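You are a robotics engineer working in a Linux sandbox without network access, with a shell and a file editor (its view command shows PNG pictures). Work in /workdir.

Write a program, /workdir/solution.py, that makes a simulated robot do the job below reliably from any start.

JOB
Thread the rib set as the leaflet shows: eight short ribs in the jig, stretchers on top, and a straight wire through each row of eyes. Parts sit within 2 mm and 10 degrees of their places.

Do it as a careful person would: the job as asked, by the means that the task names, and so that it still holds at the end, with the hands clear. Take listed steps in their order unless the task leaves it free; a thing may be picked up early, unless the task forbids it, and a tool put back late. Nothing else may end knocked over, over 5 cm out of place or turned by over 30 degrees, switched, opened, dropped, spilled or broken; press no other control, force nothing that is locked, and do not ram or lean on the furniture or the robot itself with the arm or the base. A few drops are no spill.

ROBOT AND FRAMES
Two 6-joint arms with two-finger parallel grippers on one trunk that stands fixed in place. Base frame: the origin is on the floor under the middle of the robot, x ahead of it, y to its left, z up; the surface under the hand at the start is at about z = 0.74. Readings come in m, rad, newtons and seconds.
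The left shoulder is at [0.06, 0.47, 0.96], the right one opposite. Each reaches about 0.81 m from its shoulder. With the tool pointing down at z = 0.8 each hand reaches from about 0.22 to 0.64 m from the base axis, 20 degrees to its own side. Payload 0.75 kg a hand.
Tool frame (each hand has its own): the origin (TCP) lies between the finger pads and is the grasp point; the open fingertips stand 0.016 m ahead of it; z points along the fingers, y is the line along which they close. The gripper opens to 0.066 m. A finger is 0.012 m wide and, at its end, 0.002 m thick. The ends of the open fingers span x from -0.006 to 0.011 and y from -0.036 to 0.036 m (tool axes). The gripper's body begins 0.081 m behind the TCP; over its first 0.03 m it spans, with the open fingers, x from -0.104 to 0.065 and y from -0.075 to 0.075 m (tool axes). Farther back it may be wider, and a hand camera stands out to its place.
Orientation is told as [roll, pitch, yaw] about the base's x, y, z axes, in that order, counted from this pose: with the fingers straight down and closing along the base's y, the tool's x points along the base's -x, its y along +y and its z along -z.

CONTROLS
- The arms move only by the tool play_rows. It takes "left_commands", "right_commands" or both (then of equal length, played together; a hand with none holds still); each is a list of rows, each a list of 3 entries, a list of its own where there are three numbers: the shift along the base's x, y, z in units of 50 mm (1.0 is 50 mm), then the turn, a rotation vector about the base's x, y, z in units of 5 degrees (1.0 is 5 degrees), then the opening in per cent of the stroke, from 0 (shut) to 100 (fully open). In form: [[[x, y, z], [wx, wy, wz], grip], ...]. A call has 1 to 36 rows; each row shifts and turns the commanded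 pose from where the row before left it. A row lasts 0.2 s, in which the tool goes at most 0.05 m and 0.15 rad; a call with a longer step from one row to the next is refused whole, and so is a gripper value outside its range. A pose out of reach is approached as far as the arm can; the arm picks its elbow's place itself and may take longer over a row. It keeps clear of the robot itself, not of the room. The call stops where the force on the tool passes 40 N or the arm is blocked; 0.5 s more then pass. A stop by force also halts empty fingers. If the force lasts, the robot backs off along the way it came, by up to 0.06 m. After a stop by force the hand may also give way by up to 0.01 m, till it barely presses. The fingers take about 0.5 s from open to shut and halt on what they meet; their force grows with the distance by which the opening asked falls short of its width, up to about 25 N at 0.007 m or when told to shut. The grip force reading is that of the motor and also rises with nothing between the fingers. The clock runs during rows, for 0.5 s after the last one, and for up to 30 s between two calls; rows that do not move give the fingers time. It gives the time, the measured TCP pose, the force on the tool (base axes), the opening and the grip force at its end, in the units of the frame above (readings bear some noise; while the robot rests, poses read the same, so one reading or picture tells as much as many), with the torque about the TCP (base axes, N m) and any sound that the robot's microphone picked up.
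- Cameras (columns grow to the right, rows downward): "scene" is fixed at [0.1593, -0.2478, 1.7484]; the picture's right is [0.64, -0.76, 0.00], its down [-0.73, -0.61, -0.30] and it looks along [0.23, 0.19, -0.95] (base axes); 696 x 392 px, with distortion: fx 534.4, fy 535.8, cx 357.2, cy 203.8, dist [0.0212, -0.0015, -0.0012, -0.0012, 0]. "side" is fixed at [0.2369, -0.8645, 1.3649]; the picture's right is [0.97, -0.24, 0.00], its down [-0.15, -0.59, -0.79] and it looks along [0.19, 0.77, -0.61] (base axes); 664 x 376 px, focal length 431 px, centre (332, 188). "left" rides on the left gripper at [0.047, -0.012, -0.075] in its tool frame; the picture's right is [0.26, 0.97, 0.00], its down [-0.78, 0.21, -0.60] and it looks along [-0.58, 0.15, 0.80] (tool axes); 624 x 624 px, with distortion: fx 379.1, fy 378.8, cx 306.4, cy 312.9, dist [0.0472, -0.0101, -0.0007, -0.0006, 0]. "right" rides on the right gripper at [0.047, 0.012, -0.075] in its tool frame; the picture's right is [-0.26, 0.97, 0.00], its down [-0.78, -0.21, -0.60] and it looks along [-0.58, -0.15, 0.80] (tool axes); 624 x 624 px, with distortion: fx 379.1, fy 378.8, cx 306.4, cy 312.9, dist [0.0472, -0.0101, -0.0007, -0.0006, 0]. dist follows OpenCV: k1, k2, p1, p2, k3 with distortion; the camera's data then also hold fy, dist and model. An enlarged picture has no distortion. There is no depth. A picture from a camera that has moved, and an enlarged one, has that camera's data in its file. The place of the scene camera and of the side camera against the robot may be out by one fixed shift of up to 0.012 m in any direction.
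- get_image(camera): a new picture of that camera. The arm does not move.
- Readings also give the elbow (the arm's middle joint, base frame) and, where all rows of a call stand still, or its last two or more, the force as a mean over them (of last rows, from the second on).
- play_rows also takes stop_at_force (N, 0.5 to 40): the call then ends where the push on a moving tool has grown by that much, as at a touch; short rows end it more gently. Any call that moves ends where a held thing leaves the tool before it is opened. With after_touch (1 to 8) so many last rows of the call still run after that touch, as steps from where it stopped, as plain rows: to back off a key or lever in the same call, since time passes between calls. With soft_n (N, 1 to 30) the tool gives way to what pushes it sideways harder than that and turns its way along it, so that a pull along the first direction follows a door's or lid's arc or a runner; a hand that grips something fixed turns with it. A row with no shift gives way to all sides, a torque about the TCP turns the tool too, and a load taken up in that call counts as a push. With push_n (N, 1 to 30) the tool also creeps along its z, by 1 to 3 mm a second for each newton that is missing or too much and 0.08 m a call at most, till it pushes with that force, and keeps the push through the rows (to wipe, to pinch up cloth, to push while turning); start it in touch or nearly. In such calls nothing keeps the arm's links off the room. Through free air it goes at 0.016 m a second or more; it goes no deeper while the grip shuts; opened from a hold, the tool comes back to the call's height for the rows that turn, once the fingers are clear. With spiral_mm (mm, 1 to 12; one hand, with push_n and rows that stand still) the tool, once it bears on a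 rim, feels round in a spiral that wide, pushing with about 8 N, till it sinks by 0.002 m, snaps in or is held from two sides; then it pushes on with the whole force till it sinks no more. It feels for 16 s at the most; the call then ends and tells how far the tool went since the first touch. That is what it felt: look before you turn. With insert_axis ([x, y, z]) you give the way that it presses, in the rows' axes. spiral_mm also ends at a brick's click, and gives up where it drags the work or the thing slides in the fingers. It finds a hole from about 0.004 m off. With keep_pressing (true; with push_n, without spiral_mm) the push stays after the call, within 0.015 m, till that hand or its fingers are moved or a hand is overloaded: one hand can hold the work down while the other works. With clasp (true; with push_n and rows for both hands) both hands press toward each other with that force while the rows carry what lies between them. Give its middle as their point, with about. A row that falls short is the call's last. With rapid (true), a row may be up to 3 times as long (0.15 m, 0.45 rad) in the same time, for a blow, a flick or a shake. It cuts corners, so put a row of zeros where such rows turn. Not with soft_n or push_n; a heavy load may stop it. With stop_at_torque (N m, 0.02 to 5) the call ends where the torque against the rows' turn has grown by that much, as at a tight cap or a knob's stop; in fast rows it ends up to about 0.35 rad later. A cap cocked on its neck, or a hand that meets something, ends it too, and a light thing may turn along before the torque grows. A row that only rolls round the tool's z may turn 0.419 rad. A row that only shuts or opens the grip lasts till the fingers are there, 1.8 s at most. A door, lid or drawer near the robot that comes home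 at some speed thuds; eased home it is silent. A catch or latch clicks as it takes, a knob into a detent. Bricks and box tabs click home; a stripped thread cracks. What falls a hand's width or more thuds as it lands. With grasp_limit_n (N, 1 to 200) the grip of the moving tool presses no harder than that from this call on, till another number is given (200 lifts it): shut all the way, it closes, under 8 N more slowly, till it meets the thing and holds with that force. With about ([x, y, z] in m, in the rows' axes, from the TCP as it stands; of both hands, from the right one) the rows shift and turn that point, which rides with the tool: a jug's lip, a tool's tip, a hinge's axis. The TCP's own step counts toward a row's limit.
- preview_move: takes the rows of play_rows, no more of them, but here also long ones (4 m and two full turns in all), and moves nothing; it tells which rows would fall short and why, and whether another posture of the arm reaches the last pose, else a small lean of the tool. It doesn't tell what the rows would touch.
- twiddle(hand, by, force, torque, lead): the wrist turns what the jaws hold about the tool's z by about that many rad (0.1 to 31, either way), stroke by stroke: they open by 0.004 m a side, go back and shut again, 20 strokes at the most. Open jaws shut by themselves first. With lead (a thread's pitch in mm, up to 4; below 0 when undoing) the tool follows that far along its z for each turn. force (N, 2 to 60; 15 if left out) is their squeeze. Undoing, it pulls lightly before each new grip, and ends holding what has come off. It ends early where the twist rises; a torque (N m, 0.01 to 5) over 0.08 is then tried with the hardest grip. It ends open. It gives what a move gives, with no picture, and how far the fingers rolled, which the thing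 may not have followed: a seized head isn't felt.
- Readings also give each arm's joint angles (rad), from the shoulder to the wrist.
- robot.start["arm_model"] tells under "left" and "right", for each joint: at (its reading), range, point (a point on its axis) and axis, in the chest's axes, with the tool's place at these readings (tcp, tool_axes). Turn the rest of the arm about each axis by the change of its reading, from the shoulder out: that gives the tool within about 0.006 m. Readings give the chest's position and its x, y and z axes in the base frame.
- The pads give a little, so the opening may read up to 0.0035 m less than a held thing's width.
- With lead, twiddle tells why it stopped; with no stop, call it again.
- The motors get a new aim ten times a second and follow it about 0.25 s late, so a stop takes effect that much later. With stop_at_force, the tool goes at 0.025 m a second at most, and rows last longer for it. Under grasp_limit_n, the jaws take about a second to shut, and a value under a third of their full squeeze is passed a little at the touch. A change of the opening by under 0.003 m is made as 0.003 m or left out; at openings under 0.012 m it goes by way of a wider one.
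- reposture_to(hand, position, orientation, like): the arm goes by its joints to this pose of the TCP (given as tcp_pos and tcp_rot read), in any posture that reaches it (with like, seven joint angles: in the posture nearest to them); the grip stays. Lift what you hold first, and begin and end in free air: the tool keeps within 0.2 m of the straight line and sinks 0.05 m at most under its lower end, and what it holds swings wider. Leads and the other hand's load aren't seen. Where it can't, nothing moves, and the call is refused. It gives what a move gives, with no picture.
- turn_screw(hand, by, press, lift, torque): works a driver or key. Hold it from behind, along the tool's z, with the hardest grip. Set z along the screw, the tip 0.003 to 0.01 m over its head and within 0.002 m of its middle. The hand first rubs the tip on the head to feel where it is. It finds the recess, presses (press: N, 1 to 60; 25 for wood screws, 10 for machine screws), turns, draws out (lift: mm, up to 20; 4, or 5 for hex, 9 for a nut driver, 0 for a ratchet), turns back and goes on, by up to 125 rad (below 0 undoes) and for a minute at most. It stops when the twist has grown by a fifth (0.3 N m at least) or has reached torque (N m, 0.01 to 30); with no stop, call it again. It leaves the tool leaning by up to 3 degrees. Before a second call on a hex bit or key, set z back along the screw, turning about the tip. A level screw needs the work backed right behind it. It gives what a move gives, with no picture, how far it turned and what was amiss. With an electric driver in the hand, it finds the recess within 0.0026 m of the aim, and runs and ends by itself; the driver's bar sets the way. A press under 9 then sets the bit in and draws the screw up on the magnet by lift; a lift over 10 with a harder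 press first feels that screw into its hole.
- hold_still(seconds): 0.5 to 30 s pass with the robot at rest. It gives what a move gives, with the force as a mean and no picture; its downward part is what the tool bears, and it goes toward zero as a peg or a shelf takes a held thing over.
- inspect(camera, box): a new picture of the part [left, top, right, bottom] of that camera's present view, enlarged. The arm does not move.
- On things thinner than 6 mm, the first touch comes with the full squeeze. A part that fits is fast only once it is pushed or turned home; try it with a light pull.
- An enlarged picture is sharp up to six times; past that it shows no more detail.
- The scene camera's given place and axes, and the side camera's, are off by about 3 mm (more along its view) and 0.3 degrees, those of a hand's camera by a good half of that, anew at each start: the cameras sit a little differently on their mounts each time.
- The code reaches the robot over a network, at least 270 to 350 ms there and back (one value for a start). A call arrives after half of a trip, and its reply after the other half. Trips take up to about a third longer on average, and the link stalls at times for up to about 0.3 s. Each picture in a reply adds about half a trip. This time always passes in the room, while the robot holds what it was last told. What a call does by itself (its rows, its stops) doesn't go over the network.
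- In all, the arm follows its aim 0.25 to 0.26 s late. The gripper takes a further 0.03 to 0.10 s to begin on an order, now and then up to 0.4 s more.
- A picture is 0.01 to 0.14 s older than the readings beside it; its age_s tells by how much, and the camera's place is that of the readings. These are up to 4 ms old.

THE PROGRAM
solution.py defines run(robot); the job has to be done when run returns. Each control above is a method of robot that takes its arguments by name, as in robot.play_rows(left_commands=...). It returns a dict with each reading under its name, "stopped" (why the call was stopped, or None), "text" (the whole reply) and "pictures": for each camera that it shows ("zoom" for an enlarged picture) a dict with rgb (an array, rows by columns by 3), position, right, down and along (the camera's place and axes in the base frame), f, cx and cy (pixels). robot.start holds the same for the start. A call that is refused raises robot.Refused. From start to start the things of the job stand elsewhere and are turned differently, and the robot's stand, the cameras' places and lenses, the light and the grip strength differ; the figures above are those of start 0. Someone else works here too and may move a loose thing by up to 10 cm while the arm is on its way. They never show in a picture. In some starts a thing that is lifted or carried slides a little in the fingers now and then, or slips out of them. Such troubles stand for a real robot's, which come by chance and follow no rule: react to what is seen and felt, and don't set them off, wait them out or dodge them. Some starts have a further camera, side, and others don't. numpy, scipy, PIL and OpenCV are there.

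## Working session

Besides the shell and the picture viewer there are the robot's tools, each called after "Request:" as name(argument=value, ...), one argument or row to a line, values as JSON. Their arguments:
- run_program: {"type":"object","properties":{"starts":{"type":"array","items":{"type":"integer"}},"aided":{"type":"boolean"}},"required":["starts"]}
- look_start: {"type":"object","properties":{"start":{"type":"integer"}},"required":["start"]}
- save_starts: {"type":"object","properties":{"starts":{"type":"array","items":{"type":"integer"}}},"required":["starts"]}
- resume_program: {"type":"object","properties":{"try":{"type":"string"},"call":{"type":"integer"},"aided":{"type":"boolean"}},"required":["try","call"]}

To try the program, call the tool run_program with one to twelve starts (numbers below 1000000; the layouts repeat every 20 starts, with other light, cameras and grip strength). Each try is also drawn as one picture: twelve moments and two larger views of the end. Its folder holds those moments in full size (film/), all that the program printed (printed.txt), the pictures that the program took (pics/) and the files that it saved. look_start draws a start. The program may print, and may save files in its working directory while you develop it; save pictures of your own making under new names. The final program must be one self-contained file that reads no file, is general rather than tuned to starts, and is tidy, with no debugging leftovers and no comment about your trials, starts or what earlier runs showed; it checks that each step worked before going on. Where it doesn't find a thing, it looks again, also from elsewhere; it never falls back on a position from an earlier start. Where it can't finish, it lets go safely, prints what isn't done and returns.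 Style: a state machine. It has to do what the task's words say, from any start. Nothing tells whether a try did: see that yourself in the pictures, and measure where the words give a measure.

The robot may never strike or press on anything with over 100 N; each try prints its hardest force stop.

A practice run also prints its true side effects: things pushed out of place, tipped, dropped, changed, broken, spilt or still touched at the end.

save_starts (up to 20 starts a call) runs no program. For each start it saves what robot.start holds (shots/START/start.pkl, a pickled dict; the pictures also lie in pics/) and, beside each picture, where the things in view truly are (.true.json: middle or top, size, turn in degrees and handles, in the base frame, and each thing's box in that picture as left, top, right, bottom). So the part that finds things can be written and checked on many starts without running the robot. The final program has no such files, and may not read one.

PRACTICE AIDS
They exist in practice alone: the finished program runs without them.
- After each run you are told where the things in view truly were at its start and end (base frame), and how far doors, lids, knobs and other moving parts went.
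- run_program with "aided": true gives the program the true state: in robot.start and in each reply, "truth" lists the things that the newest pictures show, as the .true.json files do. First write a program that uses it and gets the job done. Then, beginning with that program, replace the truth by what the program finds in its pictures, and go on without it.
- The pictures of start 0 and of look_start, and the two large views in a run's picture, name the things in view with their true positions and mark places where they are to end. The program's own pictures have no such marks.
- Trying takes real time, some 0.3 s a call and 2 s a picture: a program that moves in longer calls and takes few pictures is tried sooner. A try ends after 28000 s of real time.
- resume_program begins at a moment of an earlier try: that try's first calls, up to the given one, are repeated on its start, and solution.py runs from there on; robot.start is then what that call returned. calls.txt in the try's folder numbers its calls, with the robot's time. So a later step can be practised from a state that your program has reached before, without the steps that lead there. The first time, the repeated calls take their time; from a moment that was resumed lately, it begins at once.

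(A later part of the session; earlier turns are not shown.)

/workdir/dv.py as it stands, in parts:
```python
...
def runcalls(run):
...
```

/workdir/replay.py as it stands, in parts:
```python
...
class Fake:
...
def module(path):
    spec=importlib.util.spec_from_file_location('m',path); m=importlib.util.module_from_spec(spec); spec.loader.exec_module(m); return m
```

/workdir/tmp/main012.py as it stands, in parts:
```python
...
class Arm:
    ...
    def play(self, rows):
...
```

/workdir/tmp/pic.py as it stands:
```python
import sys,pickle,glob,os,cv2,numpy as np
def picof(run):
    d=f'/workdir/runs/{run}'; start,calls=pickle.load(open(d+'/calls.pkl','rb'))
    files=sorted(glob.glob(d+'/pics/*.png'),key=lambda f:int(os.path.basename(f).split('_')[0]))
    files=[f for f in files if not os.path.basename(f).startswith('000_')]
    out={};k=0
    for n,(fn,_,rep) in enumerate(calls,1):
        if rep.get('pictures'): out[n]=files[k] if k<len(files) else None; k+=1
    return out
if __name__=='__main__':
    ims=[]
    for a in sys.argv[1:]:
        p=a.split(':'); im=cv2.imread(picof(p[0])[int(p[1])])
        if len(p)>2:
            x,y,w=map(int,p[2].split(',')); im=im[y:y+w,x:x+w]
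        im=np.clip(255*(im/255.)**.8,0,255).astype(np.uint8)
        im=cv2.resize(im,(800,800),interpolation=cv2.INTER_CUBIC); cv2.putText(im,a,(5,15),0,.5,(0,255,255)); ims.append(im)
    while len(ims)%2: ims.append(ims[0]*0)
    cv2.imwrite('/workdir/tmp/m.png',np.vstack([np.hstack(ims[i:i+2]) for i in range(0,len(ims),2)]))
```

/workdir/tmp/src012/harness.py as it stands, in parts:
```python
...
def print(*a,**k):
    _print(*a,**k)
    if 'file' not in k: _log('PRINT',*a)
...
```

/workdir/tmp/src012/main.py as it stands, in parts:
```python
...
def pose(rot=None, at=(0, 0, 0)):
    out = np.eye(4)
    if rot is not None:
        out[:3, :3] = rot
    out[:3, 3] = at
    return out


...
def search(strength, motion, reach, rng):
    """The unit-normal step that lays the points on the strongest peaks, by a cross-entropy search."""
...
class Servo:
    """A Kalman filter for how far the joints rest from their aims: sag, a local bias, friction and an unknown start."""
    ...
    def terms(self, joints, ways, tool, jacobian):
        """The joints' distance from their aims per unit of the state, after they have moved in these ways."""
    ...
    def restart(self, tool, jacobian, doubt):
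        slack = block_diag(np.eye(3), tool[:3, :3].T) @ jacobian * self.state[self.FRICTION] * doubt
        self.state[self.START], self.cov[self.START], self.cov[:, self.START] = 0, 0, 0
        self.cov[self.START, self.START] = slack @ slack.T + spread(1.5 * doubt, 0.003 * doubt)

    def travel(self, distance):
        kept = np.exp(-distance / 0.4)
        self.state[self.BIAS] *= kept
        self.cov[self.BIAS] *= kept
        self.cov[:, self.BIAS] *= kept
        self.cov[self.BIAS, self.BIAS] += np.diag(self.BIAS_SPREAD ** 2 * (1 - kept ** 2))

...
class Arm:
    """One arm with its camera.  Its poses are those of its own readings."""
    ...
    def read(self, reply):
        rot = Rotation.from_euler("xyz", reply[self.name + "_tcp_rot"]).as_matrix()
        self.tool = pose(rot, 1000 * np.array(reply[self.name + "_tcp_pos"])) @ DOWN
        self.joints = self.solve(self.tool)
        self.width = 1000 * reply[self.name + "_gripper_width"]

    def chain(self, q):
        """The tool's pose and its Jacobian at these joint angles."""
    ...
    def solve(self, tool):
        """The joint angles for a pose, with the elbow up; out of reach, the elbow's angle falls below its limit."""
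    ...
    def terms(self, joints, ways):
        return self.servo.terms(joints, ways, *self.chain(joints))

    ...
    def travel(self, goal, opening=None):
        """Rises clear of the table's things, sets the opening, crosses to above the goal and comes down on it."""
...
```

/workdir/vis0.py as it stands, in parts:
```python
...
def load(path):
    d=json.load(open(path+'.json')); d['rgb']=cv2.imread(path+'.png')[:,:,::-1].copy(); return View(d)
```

```bash
cd /workdir; awk '$1>=584 && $1<=626' runs/012_start26/log.txt | grep -v "  fit\|sight\|doubt\|bands\|gap\|part rib\|SEATED" | cut -c1-190 | head -70; awk '$1>=584 && $1<=612' runs/012_start29/log.txt | grep -v "sight\|doubt\|bands\|gap\|part rib\|SEATED\|RIB" | cut -c1-190 | head -70
```

```text
 584 1497.6     TRUTH straight wire [ 345. -207.  768.] -90.0 [220.   1.   1.]
 584 1497.6   rows r 9 w 0.0 ff 31.7 F [-2.9, -2.9, 0.4] 
 584 1497.6   move r at [ 346. -225.  783.] miss [-0.87 0.39 0.28 |1.8 -0.2 -7.4] q [0.66 0.45 1.96 0.14 0.78 2.17]
 584 1497.6   TIP -0.2 top 2.8 -90.0
 584 1497.6 STATE release_wire slot 7 [('r', -65, 35)] real 1949
 585 1498.8   rows r 1 w 13.9 ff 0.0 F [-2.7, -2.3, 2.1] 
 586 1500.5   rows r 4 w 13.9 ff 0.0 F [-1.5, -0.3, -2.2] 
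 586 1500.5   move r at [ 348. -222.  800.] miss [1.93 1.40 -1.44 |0.3 2.4 -6.2] q [0.66 0.41 1.94 0.13 0.83 2.17]
 586 1500.5 STATE check_wire slot 7 [('r', -65, 35)] real 1953
 587 1503.9   rows r 12 w 66.0 ff 0.1 F [-4.7, -1.0, 0.6] 
 587 1503.9   travel r at [ 388. -242.  847.] miss [-0.28 0.84 -0.66 |4.3 -4.1 -3.1] q [0.31 0.43 1.87 0.73 1.09 1.59]
 589 1507.7   rows r 11 w 66.0 ff 0.1 F [3.0, 1.8, -2.9] 
 589 1507.7   travel r at [ 337. -271.  837.] miss [-0.72 2.07 0.84 |2.7 3.6 -1.4] q [0.26 0.18 2.55 1.78 0.67 0.1 ]
 590 1507.7   wire_end 1 3.35
 590 1507.7   wire_end 1 1.85
 590 1507.7   ALONG True [-114.82  -91.6    27.23]
 590 1507.7   WATCH r True [-18.4   -0.22   0.4  201.6    0.58   0.37]
 590 1507.7 STATE push_wire slot 7 [('r', -65, 35)] real 1961
 591 1513.5   rows r 20 w 0.0 ff 0.1 F [0.8, 0.1, 1.5] 
 591 1513.5   travel r at [ 356. -339.  795.] miss [-3.29 -0.29 -0.52 |0.4 -0.3 1.8] q [ 0.14  0.35  2.2   0.66  0.79 -0.29]
 592 1516.4   rows r 10 w 0.0 ff 0.0 F [-3.2, -0.9, 2.0] 
 592 1516.4   move r at [ 356. -330.  773.] miss [-3.32 0.27 0.10 |1.7 -3.3 -4.9] q [ 0.17  0.41  2.2   0.71  0.73 -0.33]
 593 1518.9     TRUTH straight wire [ 345. -195.  767.] -90.0 [220.   1.   1.]
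 593 1518.9   rows r 8 w 0.2 ff 0.6 F [-2.0, -2.4, 0.0] 
 593 1518.9   move r at [ 359. -306.  775.] miss [-6.07 -0.45 -2.34 |-1.4 -12.8 3.9] q [ 0.24  0.42  2.17  0.74  0.72 -0.27]
 593 1518.9 PRINT Setback: the wire catches.
 593 1518.9 STATE recover slot 7 [('r', -65, 35)] real 1970
 594 1520.2   rows r 1 w 14.2 ff 0.0 F [-0.8, -0.1, 1.3] 
 595 1522.2   rows r 6 w 14.2 ff 0.1 F [-1.9, 0.1, -2.8] 
 595 1522.2   move r at [ 366. -320.  812.] miss [-2.86 0.77 -1.31 |-0.2 -1.5 -6.2] q [ 0.19  0.32  2.15  0.65  0.83 -0.2 ]
 595 1522.2 STATE survey slot 7 [('r', -65, 35)] real 1975
 596 1525.8   rows r 13 w 14.2 ff 0.0 F [2.8, -0.2, 0.4] 
 596 1525.8   travel r at [ 293. -469.  960.] miss [-3.10 1.20 0.40 |2.0 -2.0 2.0] q [ 0.01 -0.36  2.28 -0.    1.22  0.01]
 597 1532.1   rows l 27 w 66.0 ff 0.1 F [-3.8, 5.0, 0.2] 
 597 1532.1   travel l at [435.   8. 902.] miss [0.60 -1.38 -1.41 |2.8 0.1 -1.7] q [-0.86  0.66  1.15 -0.11  0.96  1.79]
 599 1539.1   rows l 27 w 66.0 ff 0.0 F [3.0, 0.6, 1.6] 
 599 1539.1   travel l at [290. 468. 961.] miss [-0.50 -1.80 -0.80 |-0.0 2.0 2.0] q [-0.01 -0.37  2.28 -0.    1.23 -0.01]
 600 1545.4   rows r 27 w 65.5 ff 0.0 F [-4.2, -2.7, 1.0] 
 600 1545.4   travel r at [ 441. -241.  902.] miss [2.00 -0.62 0.38 |0.1 1.3 2.6] q [ 0.45  0.22  1.89  0.32  0.74 -2.33]
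 601 1545.4   ALONG True [-0.   77.07 21.34]
 601 1545.4   ALONG False [-0.   54.95 21.28]
 601 1545.4   ALONG True [-0.   32.9  21.27]
 601 1545.4   ALONG True [-0.   10.72 21.28]
 601 1545.4   ALONG True [  0.   -11.    21.19]
 601 1545.4   ALONG True [  0.   -33.02  21.2 ]
 601 1545.4   ALONG True [ -0.   -55.18  21.2 ]
 601 1545.4   ALONG False [ -0.   -76.67  21.45]
 601 1545.4 STATE check_wire slot 7 [('r', -65, 35)] real 1995
 602 1550.1   rows r 12 w 65.5 ff 0.1 F [-3.6, -4.3, 0.5] 
 602 1550.1   travel r at [ 397. -216.  839.] miss [2.10 -1.15 -1.56 |2.2 1.0 -4.3] q [ 0.72  0.64  1.42 -0.16  1.45 -1.35]
 604 1553.6   rows r 9 w 65.5 ff 0.1 F [2.7, 3.0, -2.3] 
 604 1553.6   travel r at [ 323. -224.  833.] miss [-1.92 -2.43 -1.41 |5.2 -5.6 -4.1] q [ 0.9   0.5   1.74 -0.29  1.32 -0.51]
 605 1553.6   wire_end 1 11.35
 605 1553.6   wire_end 1 11.35
 605 1553.6   ALONG True [-115.24  -81.05   27.35]
 605 1553.6   WATCH r True [-28.95   0.31   0.57 191.05  -0.78   0.42]
 605 1553.6 STATE push_wire slot 7 [('r', -65, 35)] real 2004
 606 1560.0   rows r 24 w 0.0 ff 11.2 F [0.9, -1.0, 1.1] 
 606 1560.0   travel r at [ 355. -327.  795.] miss [-1.85 1.58 0.08 |-2.4 0.0 -4.7] q [ 0.18  0.35  2.2   0.68  0.79 -0.27]
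 607 1562.9   rows r 10 w 0.0 ff 11.5 F [-2.5, -1.2, 1.4] 
 607 1562.9   move r at [ 357. -321.  774.] miss [-3.88 -0.26 -0.80 |-0.1 -1.0 1.5] q [ 0.2   0.42  2.19  0.72  0.73 -0.31]
 608 1565.6     TRUTH straight wire [ 345. -184.  767.] -90.0 [220.   1.   1.]
 608 1565.6   rows r 9 w 0.0 ff 10.9 F [-0.8, -2.8, 1.9] 
 608 1565.6   move r at [ 359. -293.  774.] miss [-6.05 -1.79 -1.84 |-1.3 -11.3 -0.8] q [ 0.28  0.43  2.16  0.75  0.71 -0.25]
 608 1565.6 PRINT Setback: the wire catches.
 608 1565.6 STATE recover slot 7 [('r', -65, 35)] real 2016
 609 1566.9   rows r 1 w 13.9 ff 0.2 F [-1.6, -2.4, 0.5] 
 610 1569.0   rows r 6 w 13.9 ff 0.1 F [-1.3, -0.8, -2.8] 
 610 1569.0   move r at [ 365. -307.  811.] miss [-1.89 1.40 -0.56 |0.0 -0.9 -0.4] q [ 0.23  0.33  2.14  0.65  0.82 -0.17]
 610 1569.0 STATE survey slot 7 [('r', -65, 35)] real 2022
 584 1516.4   rows r 4 w 14.4 ff 0.0 F [-0.2, -1.0, -1.9] 
 584 1516.4   move r at [ 303. -128.  804.] miss [0.22 1.52 -1.79 |-5.0 -1.1 4.3] q [0.87 0.56 1.67 0.2  1.06 2.41]
 584 1516.4 STATE check_wire slot 7 [('r', -65, 25)] real 2061
 585 1519.7   rows r 12 w 66.0 ff 0.1 F [4.5, 2.1, -2.6] 
 585 1519.7   travel r at [ 340. -143.  852.] miss [0.57 2.00 -0.34 |-6.4 -0.8 1.4] q [0.57 0.45 1.83 0.81 1.02 1.8 ]
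 586 1519.7   fit 98 n 341 share 0.80 weak 0.61 [0.27 0.23 -1.28 |1.0 1.3 -2.1] sd [0.13 0.08 0.36 |1.6 1.8 0.8]
 587 1525.0   rows r 19 w 66.0 ff 0.1 F [3.0, 2.5, -0.9] 
 587 1525.0   travel r at [ 314. -174.  849.] miss [-1.57 -0.24 0.78 |-2.9 -2.7 4.0] q [0.71 0.23 2.09 0.5  0.68 0.41]
 588 1525.0   fit 98 n 414 share 0.70 weak 0.51 [-0.64 -0.48 0.36 |-0.4 -0.3 -0.3] sd [0.06 0.09 0.11 |1.5 0.6 0.5]
 588 1525.0   fit wire n 202 share 0.98 weak 0.98 [-0.01 -0.05 0.22 |-0.0 0.3 -1.7] sd [1.00 0.06 0.16 |10.0 2.5 0.9]
 588 1525.0   wire_end 1 -1.15
 588 1525.0   wire_end 1 -1.9
 588 1525.0   ALONG True [-115.01  -87.47   27.07]
 588 1525.0   WATCH r True [-22.53   0.18   0.22 197.47  -0.2    0.22]
 588 1525.0 STATE push_wire slot 7 [('r', -65, 25)] real 2072
 589 1528.9   rows r 9 w 27.1 ff 0.1 F [0.7, 0.2, 1.1] 
 589 1528.9   travel r at [ 305. -232.  798.] miss [-1.52 -0.51 1.02 |-5.2 -1.7 1.4] q [ 0.49  0.34  2.22  0.82  0.72 -0.08]
 590 1531.3   rows r 8 w 0.6 ff 0.0 F [-2.1, -2.6, 1.6] 
 590 1531.3   move r at [ 305. -222.  779.] miss [-0.88 1.14 -0.10 |-3.9 -2.9 1.2] q [ 0.51  0.4   2.21  0.88  0.67 -0.12]
 591 1533.9     TRUTH straight wire [295. -74. 767.] 90.0 [220.   1.   1.]
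 591 1533.9   rows r 9 w 0.6 ff 0.0 F [-3.2, -1.9, 1.6] 
 591 1533.9   move r at [ 306. -192.  779.] miss [-1.54 0.91 -0.09 |-4.4 -2.6 8.8] q [ 0.59  0.43  2.14  0.87  0.67 -0.02]
 592 1536.4     TRUTH straight wire [295. -48. 767.] 90.0 [220.   1.   1.]
 592 1536.4   rows r 8 w 0.6 ff 0.1 F [-2.6, -2.8, 2.2] 
 592 1536.4   move r at [ 304. -166.  780.] miss [-0.30 -0.29 -0.61 |-3.7 -1.3 3.8] q [0.65 0.46 2.08 0.85 0.67 0.06]
 593 1538.8     TRUTH straight wire [295. -20. 767.] 90.0 [220.   1.   1.]
 593 1538.8   rows r 8 w 0.6 ff 0.1 F [-1.9, -2.3, 1.4] 
 593 1538.8   move r at [ 305. -138.  780.] miss [-1.23 0.13 -0.09 |-0.1 4.2 5.0] q [0.71 0.5  2.   0.82 0.68 0.16]
 594 1543.3   rows l 18 w 66.0 ff 0.0 F [-4.2, 5.0, -0.7] 
 594 1543.3   travel l at [375.  41. 825.] miss [0.22 0.52 -1.00 |-4.0 2.1 -0.5] q [-0.74  0.89  1.05 -0.55  1.4  -0.48]
 595 1543.3   fit 98 n 613 share 0.77 weak 0.60 [-0.30 -0.02 -0.07 |3.7 0.3 -3.5] sd [0.03 0.03 0.03 |0.6 0.4 0.2]
 596 1547.7     TRUTH straight wire [295. -18. 767.] 90.0 [220.   1.   1.]
 596 1547.7   rows l 14 w 66.0 ff 0.0 F [0.9, -3.4, -0.9] 
 596 1547.7   travel l at [273.  61. 819.] miss [-3.14 1.00 5.77 |-0.3 2.5 2.5] q [-1.1   0.91  1.01  0.02  1.71 -0.03]
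 597 1547.7   fit 98 n 510 share 0.84 weak 0.80 [-0.64 -0.25 -0.92 |0.4 2.8 -0.4] sd [0.04 0.06 0.23 |1.1 1.7 0.4]
 597 1547.7   fit wire n 173 share 0.41 weak 0.03 [-0.04 2.33 4.79 |-0.0 -40.9 25.5] sd [1.00 0.13 0.27 |10.0 2.9 1.4]
 597 1547.7 PRINT Setback: the wire is not where it was.
 597 1547.7 STATE recover slot 7 [('r', -65, 25)] real 2110
 598 1549.5   rows l 1 w 66.0 ff 0.0 F [0.9, -4.4, -1.0] 
 599 1551.5   rows l 6 w 66.0 ff 0.1 F [-3.1, 6.3, 0.9] 
 599 1551.5   move l at [280.  45. 855.] miss [1.72 -0.34 -0.17 |-3.9 1.9 1.8] q [-1.1   0.94  0.82  0.02  1.87 -0.03]
 600 1552.7     TRUTH straight wire [295.  -8. 767.] 90.0 [220.   1.   1.]
 600 1552.7   rows r 1 w 13.7 ff 0.1 F [-0.4, -0.6, 0.7] 
 601 1554.7   rows r 6 w 13.7 ff 0.1 F [1.7, 2.6, -2.6] 
 601 1554.7   move r at [ 314. -153.  815.] miss [-0.52 0.32 0.00 |-3.5 4.4 -0.1] q [0.66 0.4  2.   0.75 0.77 0.21]
 601 1554.7 STATE survey slot 7 [('r', -65, 25)] real 2120
 602 1559.3   rows l 18 w 66.0 ff 0.0 F [3.3, -1.8, 0.7] 
 602 1559.3   travel l at [291. 470. 958.] miss [-1.00 0.50 1.50 |-2.0 4.0 5.0] q [ 0.   -0.36  2.28  0.    1.22  0.  ]
 603 1566.1   rows r 30 w 65.8 ff 0.0 F [0.3, 0.1, -2.5] 
 603 1566.1   travel r at [ 393. -146.  900.] miss [1.05 -0.93 -0.59 |-1.9 0.4 2.6] q [ 0.71  0.29  1.77  0.2   0.8  -1.96]
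 604 1566.1   fit 98 n 393 share 0.76 weak 0.59 [-0.85 -0.78 -0.67 |-2.1 4.1 -2.4] sd [0.07 0.08 0.07 |1.0 0.8 0.7]
 605 1573.0   rows r 27 w 65.8 ff 0.1 F [2.9, 0.0, 0.2] 
 605 1573.0   travel r at [ 293. -471.  960.] miss [-2.90 -1.20 0.40 |-3.0 -7.0 -0.0] q [-0.01 -0.36  2.28  0.    1.22 -0.01]
 606 1579.5   rows l 28 w 66.0 ff 0.0 F [-2.3, 1.9, 0.7] 
 606 1579.5   travel l at [384.  99. 900.] miss [0.30 1.73 -1.79 |-7.4 2.7 -3.5] q [-0.84  0.33  1.73 -0.07  0.7   1.86]
 607 1579.5   fit 98 n 380 share 0.76 weak 0.61 [0.74 0.77 -0.08 |1.7 0.3 4.4] sd [0.07 0.08 0.07 |1.0 0.8 0.7]
 607 1579.5   ALONG True [-0.   77.36 21.29]
 607 1579.5   ALONG True [-0.   54.77 21.26]
 607 1579.5   ALONG True [ 0.   32.97 21.23]
 607 1579.5   ALONG True [ 0.   10.95 21.25]
 607 1579.5   ALONG True [  0.   -11.19  21.28]
 607 1579.5   ALONG True [ -0.   -32.57  21.23]
 607 1579.5   ALONG True [ -0.   -54.61  21.29]
 607 1579.5   ALONG False [ -0.   -76.63  21.35]
 607 1579.5 STATE check_wire slot 7 [('r', -65, 25)] real 2142
 608 1583.8   rows l 10 w 66.0 ff 0.0 F [-3.8, 5.6, 1.0] 
 608 1583.8   travel l at [322.  46. 840.] miss [0.13 -0.00 0.68 |-0.3 3.5 3.1] q [-1.04  0.88  0.94  0.05  1.63  1.6 ]
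 609 1583.8   fit 98 n 384 share 0.88 weak 0.78 [-0.10 -0.48 0.22 |-2.4 1.2 -0.5] sd [0.12 0.10 0.31 |1.6 1.8 1.1]
 610 1587.7   rows l 12 w 66.0 ff 0.1 F [0.1, -0.8, 0.6] 
 610 1587.7   travel l at [261.  41. 830.] miss [1.92 -1.20 1.06 |4.6 -0.3 -4.7] q [-1.35  0.65  1.48  0.57  1.19  1.04]
```

```bash
cd /workdir; cat > tmp/a.py <<'EOF'
from dv import *
for run,ns in (('012_start26',range(591,595)),('012_start29',range(593,601))):
    start,calls,pics,arms=runcalls(run)
    for n in ns:
        fn,k,r=calls[n-1]
        if fn!='play_rows': continue
        print(run,n,list(k)[1],np.array(r['left_tcp_pos'])*1e3,np.array(r['right_tcp_pos'])*1e3,r['right_joint angles'])
        print('   ',[l for l in r['text'].split('\n') if not l.startswith(('left_','right_','chest','time','truth'))][:3])
EOF
python3 - < tmp/a.py | cut -c1-420; python3 tmp/pic.py 012_start29:595 012_start29:597
```

```text
012_start26 591 right_commands [287.6 470.8 961.4] [ 355.7 -338.9  794.6] [0.141, 0.347, 0.0, 2.201, 0.665, 0.796, -0.29]
    ["right joints allow a turn about the tool's z of: [3.316, -2.618]"]
012_start26 592 right_commands [287.6 470.8 961.4] [ 355.7 -330.5  773. ] [0.169, 0.414, 0.0, 2.197, 0.714, 0.733, -0.335]
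    ["right joints allow a turn about the tool's z of: [3.316, -2.618]"]
012_start26 593 right_commands [287.6 470.8 961.4] [ 358.7 -306.3  775.1] [0.239, 0.417, 0.0, 2.173, 0.738, 0.717, -0.272]
    ["right joints allow a turn about the tool's z of: [3.316, -2.793]"]
012_start26 594 right_commands [287.6 470.8 961.4] [ 358.2 -302.9  775.7] [0.246, 0.419, 0.0, 2.171, 0.745, 0.717, -0.271]
    ["right joints allow a turn about the tool's z of: [3.316, -2.793]"]
012_start29 593 right_commands [288.2 471.7 959.4] [ 305.1 -138.2  779.9] [0.71, 0.499, 0.0, 1.995, 0.82, 0.679, 0.159]
    ["right joints allow a turn about the tool's z of: [2.793, -3.142]"]
012_start29 594 left_commands [374.8  41.3 825.3] [ 305.1 -137.6  779.6] [0.712, 0.501, 0.0, 1.993, 0.82, 0.681, 0.159]
    ["left joints allow a turn about the tool's z of: [3.491, -2.443]"]
012_start29 596 left_commands [273.4  60.7 818.6] [ 305.3 -137.1  779.7] [0.712, 0.501, 0.0, 1.991, 0.82, 0.681, 0.159]
    ["left joints allow a turn about the tool's z of: [2.967, -2.967]"]
012_start29 598 left_commands [273.4  60.7 818.7] [ 305.3 -137.   779.9] [0.712, 0.503, 0.0, 1.991, 0.82, 0.681, 0.159]
    ["left joints allow a turn about the tool's z of: [2.967, -2.967]"]
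012_start29 599 left_commands [280.2  44.8 855. ] [ 305.3 -136.9  779.9] [0.712, 0.503, 0.0, 1.99, 0.82, 0.681, 0.159]
    ["left joints allow a turn about the tool's z of: [2.967, -2.967]"]
012_start29 600 right_commands [280.2  44.7 855. ] [ 305.3 -135.9  780. ] [0.712, 0.503, 0.0, 1.99, 0.826, 0.681, 0.159]
    ["right joints allow a turn about the tool's z of: [2.793, -3.142]"]
```

View /workdir/tmp/m.png

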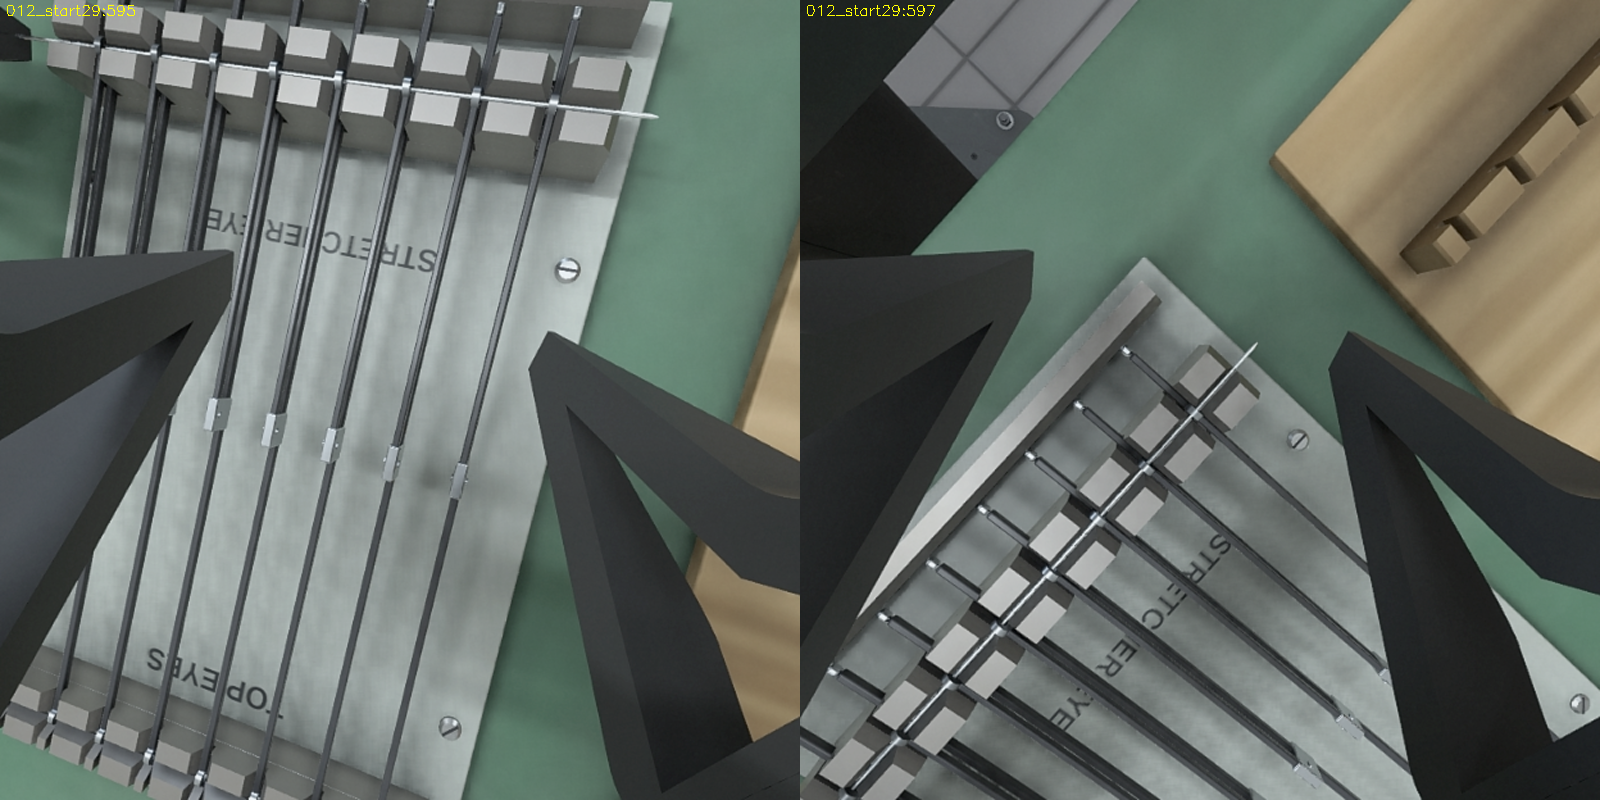

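```bash
cd /workdir; cat > tmp/a.py <<'EOF'
import re,glob,numpy as np
np.set_printoptions(precision=2,suppress=True,linewidth=190)
R=[]
for d in sorted(glob.glob('runs/012_start*')):
    st=''
    for l in open(d+'/log.txt'):
        if ' STATE ' in l: st=l.split()[3]
        m=re.search(r'(move|travel) (\w) at \[(.*?)\] miss \[(.*?)\|(.*?)\] q \[(.*?)\]',l)
        if m: R.append((d[-2:],int(l.split()[0]),st,m[1],m[2],*[np.array(m[k].split(),float) for k in(3,4,5,6)]))
import collections
G=collections.defaultdict(list)
for r in R: G[r[2],r[3]].append(np.linalg.norm(r[6]))
for k,v in G.items(): print(k,len(v),np.percentile(v,[50,90,99,100]))
M=np.array([np.linalg.norm(r[6]) for r in R]);Q=np.array([r[8] for r in R])
for j,edges in((1,np.arange(-.5,1.3,.2)),(2,np.arange(.5,2.8,.2))):
    for a in edges:
        s=(Q[:,j]>=a)&(Q[:,j]<a+.2)&np.array([r[2]!='feed_wire' for r in R])
        if s.sum()>5: print(j,'%.1f'%a,s.sum(),np.percentile(M[s],[50,90,99]))
for r in R:
    if r[2]=='push_wire' and np.linalg.norm(r[6])>3.2: print(*r)
EOF
python3 tmp/a.py
```

```text
('survey', 'travel') 941 [1.68 3.18 4.62 6.19]
('take_rib', 'travel') 201 [1.41 2.71 4.44 5.56]
('take_rib', 'move') 356 [1.3  2.88 4.15 5.15]
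('lay_rib', 'travel') 117 [1.39 2.62 4.3  4.79]
('lay_rib', 'move') 394 [ 1.37  3.13  8.17 10.88]
('check_rib', 'travel') 273 [1.3  2.43 3.95 5.59]
('recover', 'move') 43 [1.74 2.61 3.33 3.39]
('finish', 'travel') 12 [2.84 4.03 4.22 4.24]
('pass_rib', 'travel') 60 [1.21 2.37 3.28 3.32]
('pass_rib', 'move') 66 [1.08 2.07 3.91 4.2 ]
('take_wire', 'travel') 282 [1.52 2.77 4.25 4.9 ]
('take_wire', 'move') 251 [1.4  3.47 5.04 6.19]
('feed_wire', 'travel') 79 [1.74 3.33 4.79 6.79]
('feed_wire', 'move') 765 [ 1.19  2.59 14.06 22.1 ]
('withdraw_wire', 'move') 318 [1.28 2.55 3.59 4.17]
('withdraw_wire', 'travel') 61 [1.52 2.35 3.63 3.81]
('release_wire', 'move') 18 [1.46 2.49 5.06 5.52]
('check_wire', 'travel') 237 [ 1.82  3.54  6.42 12.71]
('push_wire', 'travel') 78 [1.93 3.48 5.97 6.64]
('push_wire', 'move') 157 [1.33 3.13 5.38 6.57]
('recover', 'travel') 6 [0.97 1.32 1.41 1.42]
1 -0.5 691 [1.46 2.97 4.39]
1 -0.1 106 [1.57 3.09 4.42]
1 0.1 321 [1.59 2.73 4.37]
1 0.3 838 [1.41 2.74 4.02]
1 0.5 900 [1.37 2.85 4.97]
1 0.7 495 [1.49 3.29 5.14]
1 0.9 451 [1.56 3.47 6.7 ]
1 1.1 58 [2.23 4.15 8.31]
2 0.5 47 [1.75 4.15 8.34]
2 0.7 227 [1.78 3.74 7.59]
2 0.9 366 [1.51 3.31 5.72]
2 1.1 232 [1.48 2.85 4.16]
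2 1.3 419 [1.63 3.65 5.73]
2 1.5 579 [1.5  3.01 3.95]
2 1.7 542 [1.28 2.32 3.81]
2 1.9 525 [1.34 2.53 4.03]
2 2.1 863 [1.45 2.92 4.39]
2 2.3 70 [2.01 4.12 5.41]
26 591 push_wire travel r [ 356. -339.  795.] [-3.29 -0.29 -0.52] [ 0.4 -0.3  1.8] [ 0.14  0.35  2.2   0.66  0.79 -0.29]
26 592 push_wire move r [ 356. -330.  773.] [-3.32  0.27  0.1 ] [ 1.7 -3.3 -4.9] [ 0.17  0.41  2.2   0.71  0.73 -0.33]
26 593 push_wire move r [ 359. -306.  775.] [-6.07 -0.45 -2.34] [ -1.4 -12.8   3.9] [ 0.24  0.42  2.17  0.74  0.72 -0.27]
26 607 push_wire move r [ 357. -321.  774.] [-3.88 -0.26 -0.8 ] [-0.1 -1.   1.5] [ 0.2   0.42  2.19  0.72  0.73 -0.31]
26 608 push_wire move r [ 359. -293.  774.] [-6.05 -1.79 -1.84] [ -1.3 -11.3  -0.8] [ 0.28  0.43  2.16  0.75  0.71 -0.25]
26 623 push_wire move r [ 356. -282.  775.] [-3.3   1.2  -0.86] [-0.4 -3.1 -0.1] [ 0.31  0.43  2.15  0.75  0.71 -0.22]
27 430 push_wire move r [602. -81. 776.] [-2.71  1.04 -1.38] [ 1.9 -3.2 -6. ] [0.57 1.04 0.93 0.3  0.65 0.27]
27 468 push_wire travel r [543. -58. 840.] [ 0.83  2.03 -2.39] [-7.8 -0.4 -3.8] [0.63 0.88 0.99 0.3  0.89 1.46]
28 410 push_wire travel r [ 567. -207.  785.] [ 4.67 -3.01  1.56] [ 5.5  6.1 -4.4] [0.39 0.76 1.42 0.43 0.62 0.21]
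28 411 push_wire move r [ 571. -198.  765.] [ 2.67 -1.42  2.13] [1.7 4.5 2.3] [0.41 0.82 1.38 0.44 0.59 0.21]
28 416 push_wire travel l [591.  87. 846.] [ 4.17  1.66 -0.99] [ 2.4 -0.4 -3.9] [-0.8   0.91  1.06  0.92  0.79  1.25]
28 419 push_wire travel l [621. 112. 836.] [ 4.89  0.73 -2.18] [2.6 4.6 3.4] [-0.4   1.    0.89 -0.8   0.89 -1.91]
28 421 push_wire move r [ 590. -106.  768.] [ 2.27 -2.32  1.25] [3.6 6.  0.4] [0.54 1.02 0.96 0.28 0.76 0.5 ]
28 437 push_wire move r [ 588. -108.  766.] [ 3.03 -1.99  2.07] [ 9.4 12.6 -0.2] [0.54 1.02 0.97 0.28 0.76 0.5 ]
28 438 push_wire move r [ 590. -104.  768.] [ 2.42 -1.48  1.7 ] [ 3.   5.3 -1.2] [0.55 1.02 0.96 0.27 0.76 0.5 ]
28 442 push_wire travel l [623. 112. 837.] [ 4.24 -0.97 -2.91] [10.2  7.8 -0.1] [-0.4   1.    0.89 -0.8   0.87 -1.9 ]
28 630 push_wire travel r [ 327. -158.  790.] [ 1.87 -2.77  0.84] [ 6.3  4.9 -2.9] [0.68 0.42 2.06 0.77 0.55 0.23]
29 596 push_wire travel l [273.  61. 819.] [-3.14  1.    5.77] [-0.3  2.5  2.5] [-1.1   0.91  1.01  0.02  1.71 -0.03]
31 566 push_wire move r [ 597. -191.  766.] [2.54 0.67 2.44] [5.5 3.  0. ] [0.37 0.97 1.05 0.46 0.89 0.1 ]
31 568 push_wire travel l [534.  16. 831.] [-1.55 -1.24  3.23] [ 1.  -1.2 -2.3] [-0.91  1.02  0.8   0.62  0.99  1.41]
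31 776 push_wire move r [ 349. -272.  774.] [ 2.08 -0.22  2.88] [ 2.9 -3.9 -0.1] [ 0.33  0.45  2.13  0.74  0.75 -0.19]
31 777 push_wire move r [ 348. -241.  775.] [ 3.25 -0.97  2.94] [4.1 0.7 2.6] [ 0.42  0.47  2.08  0.75  0.75 -0.11]
31 779 push_wire move r [ 349. -187.  776.] [ 2.65 -1.61  1.81] [4.3 3.3 2.6] [0.55 0.52 1.96 0.74 0.75 0.05]
31 784 push_wire move r [ 349. -182.  777.] [ 2.75 -0.77  1.73] [3.5 1.4 3.9] [0.56 0.52 1.95 0.74 0.75 0.06]
33 373 push_wire travel l [510.  77. 838.] [1.96 1.61 2.3 ] [-3.4 -0.4  5.4] [-0.68  0.76  1.19 -0.16  0.85 -1.1 ]
34 645 push_wire travel r [ 305. -332.  798.] [1.94 0.9  3.1 ] [-5.5  7.  -4.3] [ 0.16  0.27  2.37  0.77  0.78 -0.44]
35 385 push_wire travel r [ 597. -144.  793.] [-1.92  2.31 -1.88] [-5.1 -7.1 -3.4] [0.45 0.96 1.   0.4  0.86 0.14]
```

```bash
cd /workdir; cat > tmp/servo1.py <<'EOF'
from dv import *
import re
OUT=[]
for d in sorted(glob.glob('runs/012_start*')+glob.glob('runs/011_start*')):
    start,calls=pickle.load(open(d+'/calls.pkl','rb'))
    st='';S={};kind={}
    for l in open(d+'/log.txt'):
        w=l.split()
        if ' STATE ' in l: st=w[3]
        if len(w)>2 and w[2] in('move','travel'): S[int(w[0])]=st
    rob=type('R',(),dict(start=start))()
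    for h in('left','right'):
        a=Arm(rob,h); aim=a.aim.copy(); ev=[]; q0=a.joints.copy(); before=q0
        for n,(fn,k,r) in enumerate(calls,1):
            rows=k.get(h+'_commands')
            if fn!='play_rows': continue
            if r['stopped'] or 'out of reach' in r['text']: break
            if rows is None: continue
            qs=[a.solve(aim)]
            for sh,tw,_ in rows:
                aim=pose(Rotation.from_rotvec(np.radians(np.array(tw)*5)).as_matrix()@aim[:3,:3],aim[:3,3]+50*np.array(sh)); qs.append(a.solve(aim))
            qs=np.array(qs); a.read(r)
            if np.abs(qs[-1]-qs[0]).max()==0 or n not in S: continue
            steps=np.diff(qs,axis=0); last=steps[-1]; tot=np.abs(a.joints-before).sum()
            trend=last*tot/np.abs(last).sum(); ways=np.sign(trend)*(np.abs(trend)>Servo.NOISE)
            slow=np.linalg.norm(np.array([x[0] for x in rows]),axis=1)[1:].max()*50 if len(rows)>1 else 0
            free=not(S[n]=='feed_wire' and len(rows)<12 and slow<4.5) and not(S[n] in('lay_rib','withdraw_wire','recover') and slow<3.3)
            ev.append(dict(n=n,st=S[n],q=a.joints.copy(),qa=qs[-1],ways=ways,dq=a.joints-before,free=free,t=r['time'],rows=len(rows))); before=a.joints.copy()
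        OUT.append((d,h,q0,ev))
pickle.dump(OUT,open('tmp/servo.pkl','wb')); print(sum(len(o[3]) for o in OUT))
EOF
python3 - < tmp/servo1.py
cat > tmp/servo2.py <<'EOF'
from dv import *
D=pickle.load(open('tmp/servo.pkl','rb'))
start,_=pickle.load(open(D[0][0]+'/calls.pkl','rb')); rob=type('R',(),dict(start=start))()
ARMS={h:Arm(rob,h) for h in('left','right')}
for d,h,q0,ev in D:
    for e in ev: e['tool'],e['J']=ARMS[h].chain(e['q'])
def score(cls,show=False):
    E=[];R=[]
    for d,h,q0,ev in D:
        s=cls(); s.restart(*ARMS[h].chain(q0),1)
        for k,e in enumerate(ev):
            T=s.terms(e['q'],e['ways'],e['tool'],e['J']); lag=e['q']-e['qa']; mv=e['ways']!=0
            s.travel(np.linalg.norm(e['dq']))
            if not e['free']: continue
            miss=(lag-T@s.state)*mv
            if k>4: E.append((np.linalg.norm((e['J']@miss)[:3]),np.linalg.norm(e['dq'])<.25)); R.append((d,h,e,miss,mv))
            s.learn(T,lag,mv)
    E=np.array(E); near=E[:,1]>0
    print(cls.__name__,'all',np.percentile(E[:,0],[50,90,99]),'rms %.3f'%np.sqrt(np.mean(np.minimum(E[:,0],6)**2)),'| short',np.percentile(E[near,0],[50,90,99]),'rms %.3f'%np.sqrt(np.mean(np.minimum(E[near,0],6)**2)))
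    return R
if __name__=='__main__':
  R=score(Servo)
  class B2(Servo): BIAS_SPREAD=Servo.BIAS_SPREAD*2
  score(B2)
  class T(Servo):
    def learn(self, terms, lag, moved):
        for k in np.flatnonzero(moved):
            row=terms[k]; miss=lag[k]-row@self.state
            excess=miss**2/4-(row@self.cov@row+self.NOISE[k]**2)
            self.cov[5+k,5+k]+=max(excess,0)*.5
            gain=self.cov@row; variance=row@gain+self.NOISE[k]**2+max(excess,0)*.5
            self.state += gain * miss / variance
            self.cov -= np.outer(gain, gain) / variance
  score(T)
  pickle.dump(R,open('tmp/servores.pkl','wb'))
EOF
time python3 - < tmp/servo2.py
```

```text
6453
Servo all [1.53 3.21 5.92] rms 2.084 | short [1.4  3.47 6.91] rms 2.145
B2 all [1.47 2.99 5.57] rms 1.981 | short [1.32 3.1  6.63] rms 2.005
T all [1.54 3.24 5.66] rms 2.082 | short [1.31 3.1  6.63] rms 2.000
real	0m3.719s
user	0m3.740s
sys	0m0.060s
```

```bash
cd /workdir; cat > tmp/a.py <<'EOF'
from dv import *
R=pickle.load(open('tmp/servores.pkl','rb'))
M=np.array([r[3] for r in R])*1e3;MV=np.array([r[4] for r in R]);W=np.array([r[2]['ways'] for r in R]);DQ=np.array([r[2]['dq'] for r in R]);Q=np.array([r[2]['q'] for r in R])
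for j in range(6):
    print('joint',j,'sd %.2f'%M[MV[:,j],j].std(),'mad %.2f'%(1.48*np.median(np.abs(M[MV[:,j],j]))))
    x=DQ[:,j]*W[:,j]; o=''
    for a,b in zip((-9,-.02,-.002,.002,.005,.01,.02,.05,.15),(-.02,-.002,.002,.005,.01,.02,.05,.15,9)):
        s=MV[:,j]&(x>=a)&(x<b); y=(M[:,j]*W[:,j])[s]
        o+=' %5.3f:%4d %5.2f/%4.2f'%(a,s.sum(),np.median(y),1.48*np.median(np.abs(y-np.median(y))))
    print(o)
# dependence on posture
for j in (1,2,3,4):
  for name,x,edges in(('q2',Q[:,1],np.arange(-.4,1.3,.2)),('q3',Q[:,2],np.arange(.6,2.6,.25)),('q5',Q[:,4],np.arange(.4,2,.2))):
    o=''
    for a,b in zip(edges,edges[1:]):
        s=MV[:,j]&(x>=a)&(x<b)&(np.abs(DQ[:,j])>.01)
        if s.sum()>20: o+=' %4.1f:%5.2f,%5.2f'%(a,np.median(M[s&(W[:,j]>0),j]),np.median(M[s&(W[:,j]<0),j]))
    print(j,name,o)
EOF
python3 - < tmp/a.py 2>/dev/null
```

```text
joint 0 sd 3.22 mad 2.52
 -9.000:  99 -0.00/2.55 -0.020:  16  1.43/1.65 -0.002: 230 -1.12/1.32 0.002: 209 -0.10/1.64 0.005: 196 -0.31/2.06 0.010: 215 -0.26/1.95 0.020: 311 -0.22/1.70 0.050: 285 -0.17/2.07 0.150:2239 -0.10/3.05
joint 1 sd 3.98 mad 3.33
 -9.000: 230  0.94/3.43 -0.020:  19  0.93/5.48 -0.002:  82 -1.29/2.87 0.002: 120  0.21/1.45 0.005: 183  1.30/2.53 0.010: 200 -0.28/3.76 0.020: 848  0.09/2.65 0.050: 578  0.20/3.62 0.150:2505 -0.13/3.53
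joint 2 sd 6.71 mad 5.38
 -9.000: 319  1.71/6.94 -0.020:  91 -0.48/4.94 -0.002: 200 -2.21/3.77 0.002: 230 -0.62/3.15 0.005: 347  2.34/3.63 0.010: 336  2.85/6.01 0.020: 434  0.06/5.26 0.050: 448  0.29/6.22 0.150:2351 -0.51/5.13
joint 3 sd 4.24 mad 3.62
 -9.000: 229  0.44/4.11 -0.020: 132 -1.14/4.24 -0.002: 215 -2.13/2.47 0.002: 257 -0.20/2.48 0.005: 307  1.00/3.18 0.010: 373  0.76/3.52 0.020: 564  0.59/3.46 0.050: 602  1.15/3.31 0.150:1902 -0.08/3.81
joint 4 sd 5.31 mad 4.71
 -9.000: 262  1.04/5.80 -0.020:  41 -4.31/4.36 -0.002:  79 -3.67/3.28 0.002:  98 -1.55/2.94 0.005: 171  0.31/4.09 0.010: 240  0.78/6.04 0.020: 868  0.78/4.77 0.050: 706  0.42/4.83 0.150:2292  0.11/4.44
joint 5 sd 6.25 mad 5.46
 -9.000: 322  0.16/5.45 -0.020:  92 -2.69/4.66 -0.002: 167 -3.40/3.68 0.002: 180 -1.27/3.30 0.005: 269  0.87/3.40 0.010: 362  2.11/4.82 0.020: 397  1.58/4.81 0.050: 321  1.31/5.65 0.150:2598 -0.39/5.78
1 q2  -0.4:  nan, 0.35  0.0:-1.14,-0.26  0.2: 0.56, 0.58  0.4: 0.36, 0.13  0.6:-0.17, 0.36  0.8: 0.48, 0.26  1.0: 1.92, 0.40
1 q3   0.6: 2.48,-0.15  0.8: 0.21, 0.22  1.1: 0.04, 0.87  1.4:-0.08, 0.17  1.6:-0.04, 0.09  1.9: 0.44, 0.29  2.1: 0.58, 0.15
1 q5   0.4: 0.82, 1.01  0.6: 0.44, 0.58  0.8: 0.30,-0.04  1.0:-0.06,-0.11  1.2: 0.31, 0.15  1.4:-0.67,-0.45  1.6:-1.43,-0.87
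2 q2  -0.4:-0.56,-6.66  0.0:-1.30, 1.44  0.2:-0.35, 0.60  0.4: 0.89,-0.20  0.6:-0.20,-0.22  0.8: 0.08,-2.68  1.0:-1.62,-5.08
2 q3   0.6:-2.07,-6.73  0.8: 0.73,-1.51  1.1:-1.44, 0.19  1.4: 0.68, 0.20  1.6: 0.31, 0.52  1.9: 0.42, 0.34  2.1:-0.71,-1.51
2 q5   0.4:-1.74,-0.04  0.6:-0.31,-0.82  0.8: 0.21,-0.20  1.0: 0.61,-4.08  1.2:-0.43,-2.52  1.4:-3.18, 2.07  1.6: 3.50, 3.79
3 q2  -0.4: 0.96,-1.05  0.0:-0.32,-0.19  0.2: 0.70, 0.22  0.4: 0.75,-0.74  0.6:-0.21,-0.07  0.8:-0.22, 0.50  1.0: 0.82, 1.52
3 q3   0.6: 0.06, 1.84  0.8:-0.27, 0.81  1.1:-0.41,-0.23  1.4: 1.26,-0.38  1.6: 1.35,-0.28  1.9:-0.17,-0.65  2.1: 0.75,-0.72
3 q5   0.4:-2.63,-0.88  0.6:-0.16,-0.12  0.8: 1.01,-0.45  1.0: 0.75, 0.51  1.2: 0.66,-0.65  1.4:-0.58, 0.18  1.6:-0.21,-0.15
4 q2  -0.4:-0.03,-1.37  0.0:-0.18, 0.07  0.2: 1.17,-0.13  0.4: 0.99,-0.71  0.6: 0.18, 0.50  0.8: 1.02,-0.24  1.0: 1.63, 0.79
4 q3   0.6: 2.74, 1.73  0.8: 0.44,-0.30  1.1: 0.47,-0.36  1.4: 0.58,-0.62  1.6: 0.92,-0.66  1.9: 1.08,-0.12  2.1: 0.02, 0.21
4 q5   0.4: 0.46, 0.04  0.6: 1.11, 0.14  0.8: 0.63,-1.07  1.0: 1.05, 0.13  1.2: 0.08,-0.76  1.4: 0.41, 2.97  1.6:-1.93, 0.13
```

```bash
cd /workdir; cat > tmp/servo3.py <<'EOF'
import sys;sys.path.insert(0,'/workdir')
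from replay import *
np.set_printoptions(precision=2,suppress=True,linewidth=190)
run=sys.argv[1]; m=module('/workdir/tmp/main012.py'); rob=Fake(run); EV=[]
od=m.Arm.drive
def drive(s,rows,free):
    before=s.joints.copy(); s.play(rows); s.servo.travel(np.linalg.norm(s.joints-before))
    T=s.terms(s.joints,s.ways); lag=s.joints-s.solve(s.aim); tool,J=s.chain(s.joints)
    EV.append(dict(h=s.name,n=rob.n,q=s.joints.copy(),qa=s.solve(s.aim),ways=s.ways.copy(),dq=s.joints-before,free=free,miss=lag-T@s.servo.state,tool=tool,J=J,rows=len(rows),state=s.servo.state.copy()))
    if free: s.servo.learn(T,lag,s.ways!=0)
m.Arm.drive=drive
try: m.run(rob)
except End: pass
pickle.dump(EV,open('/workdir/tmp/sv_%s.pkl'%run,'wb'))
M=np.array([np.where(e['ways']!=0,e['miss'],np.nan) for e in EV[6:] if e['free']])*1e3
print(run,len(EV),rob.n,1.48*np.nanmedian(np.abs(M),0),np.nanstd(M,0),EV[-1]['state']*1e3)
EOF
export OMP_NUM_THREADS=1 OPENBLAS_NUM_THREADS=1; (time python3 tmp/servo3.py 012_start26) 2>&1 | tail -5 & (python3 tmp/servo3.py 012_start28 | tail -2); wait
```

```text
    8.06]

real	0m18.633s
user	0m18.036s
sys	0m0.205s
012_start28 128 215 [2.27 3.37 4.93 3.6  4.7  4.8 ] [  9.45   8.78  15.87  54.71  49.41 103.84] [   12.94    20.73     4.2     -6.11     9.53    -0.03     1.97    -0.78    -0.24     0.86     0.18 -2273.22  -662.81   223.29     4.56    -0.24    -0.12     5.65    14.92     8.2      2.19
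     2.15     6.8     11.18]
```

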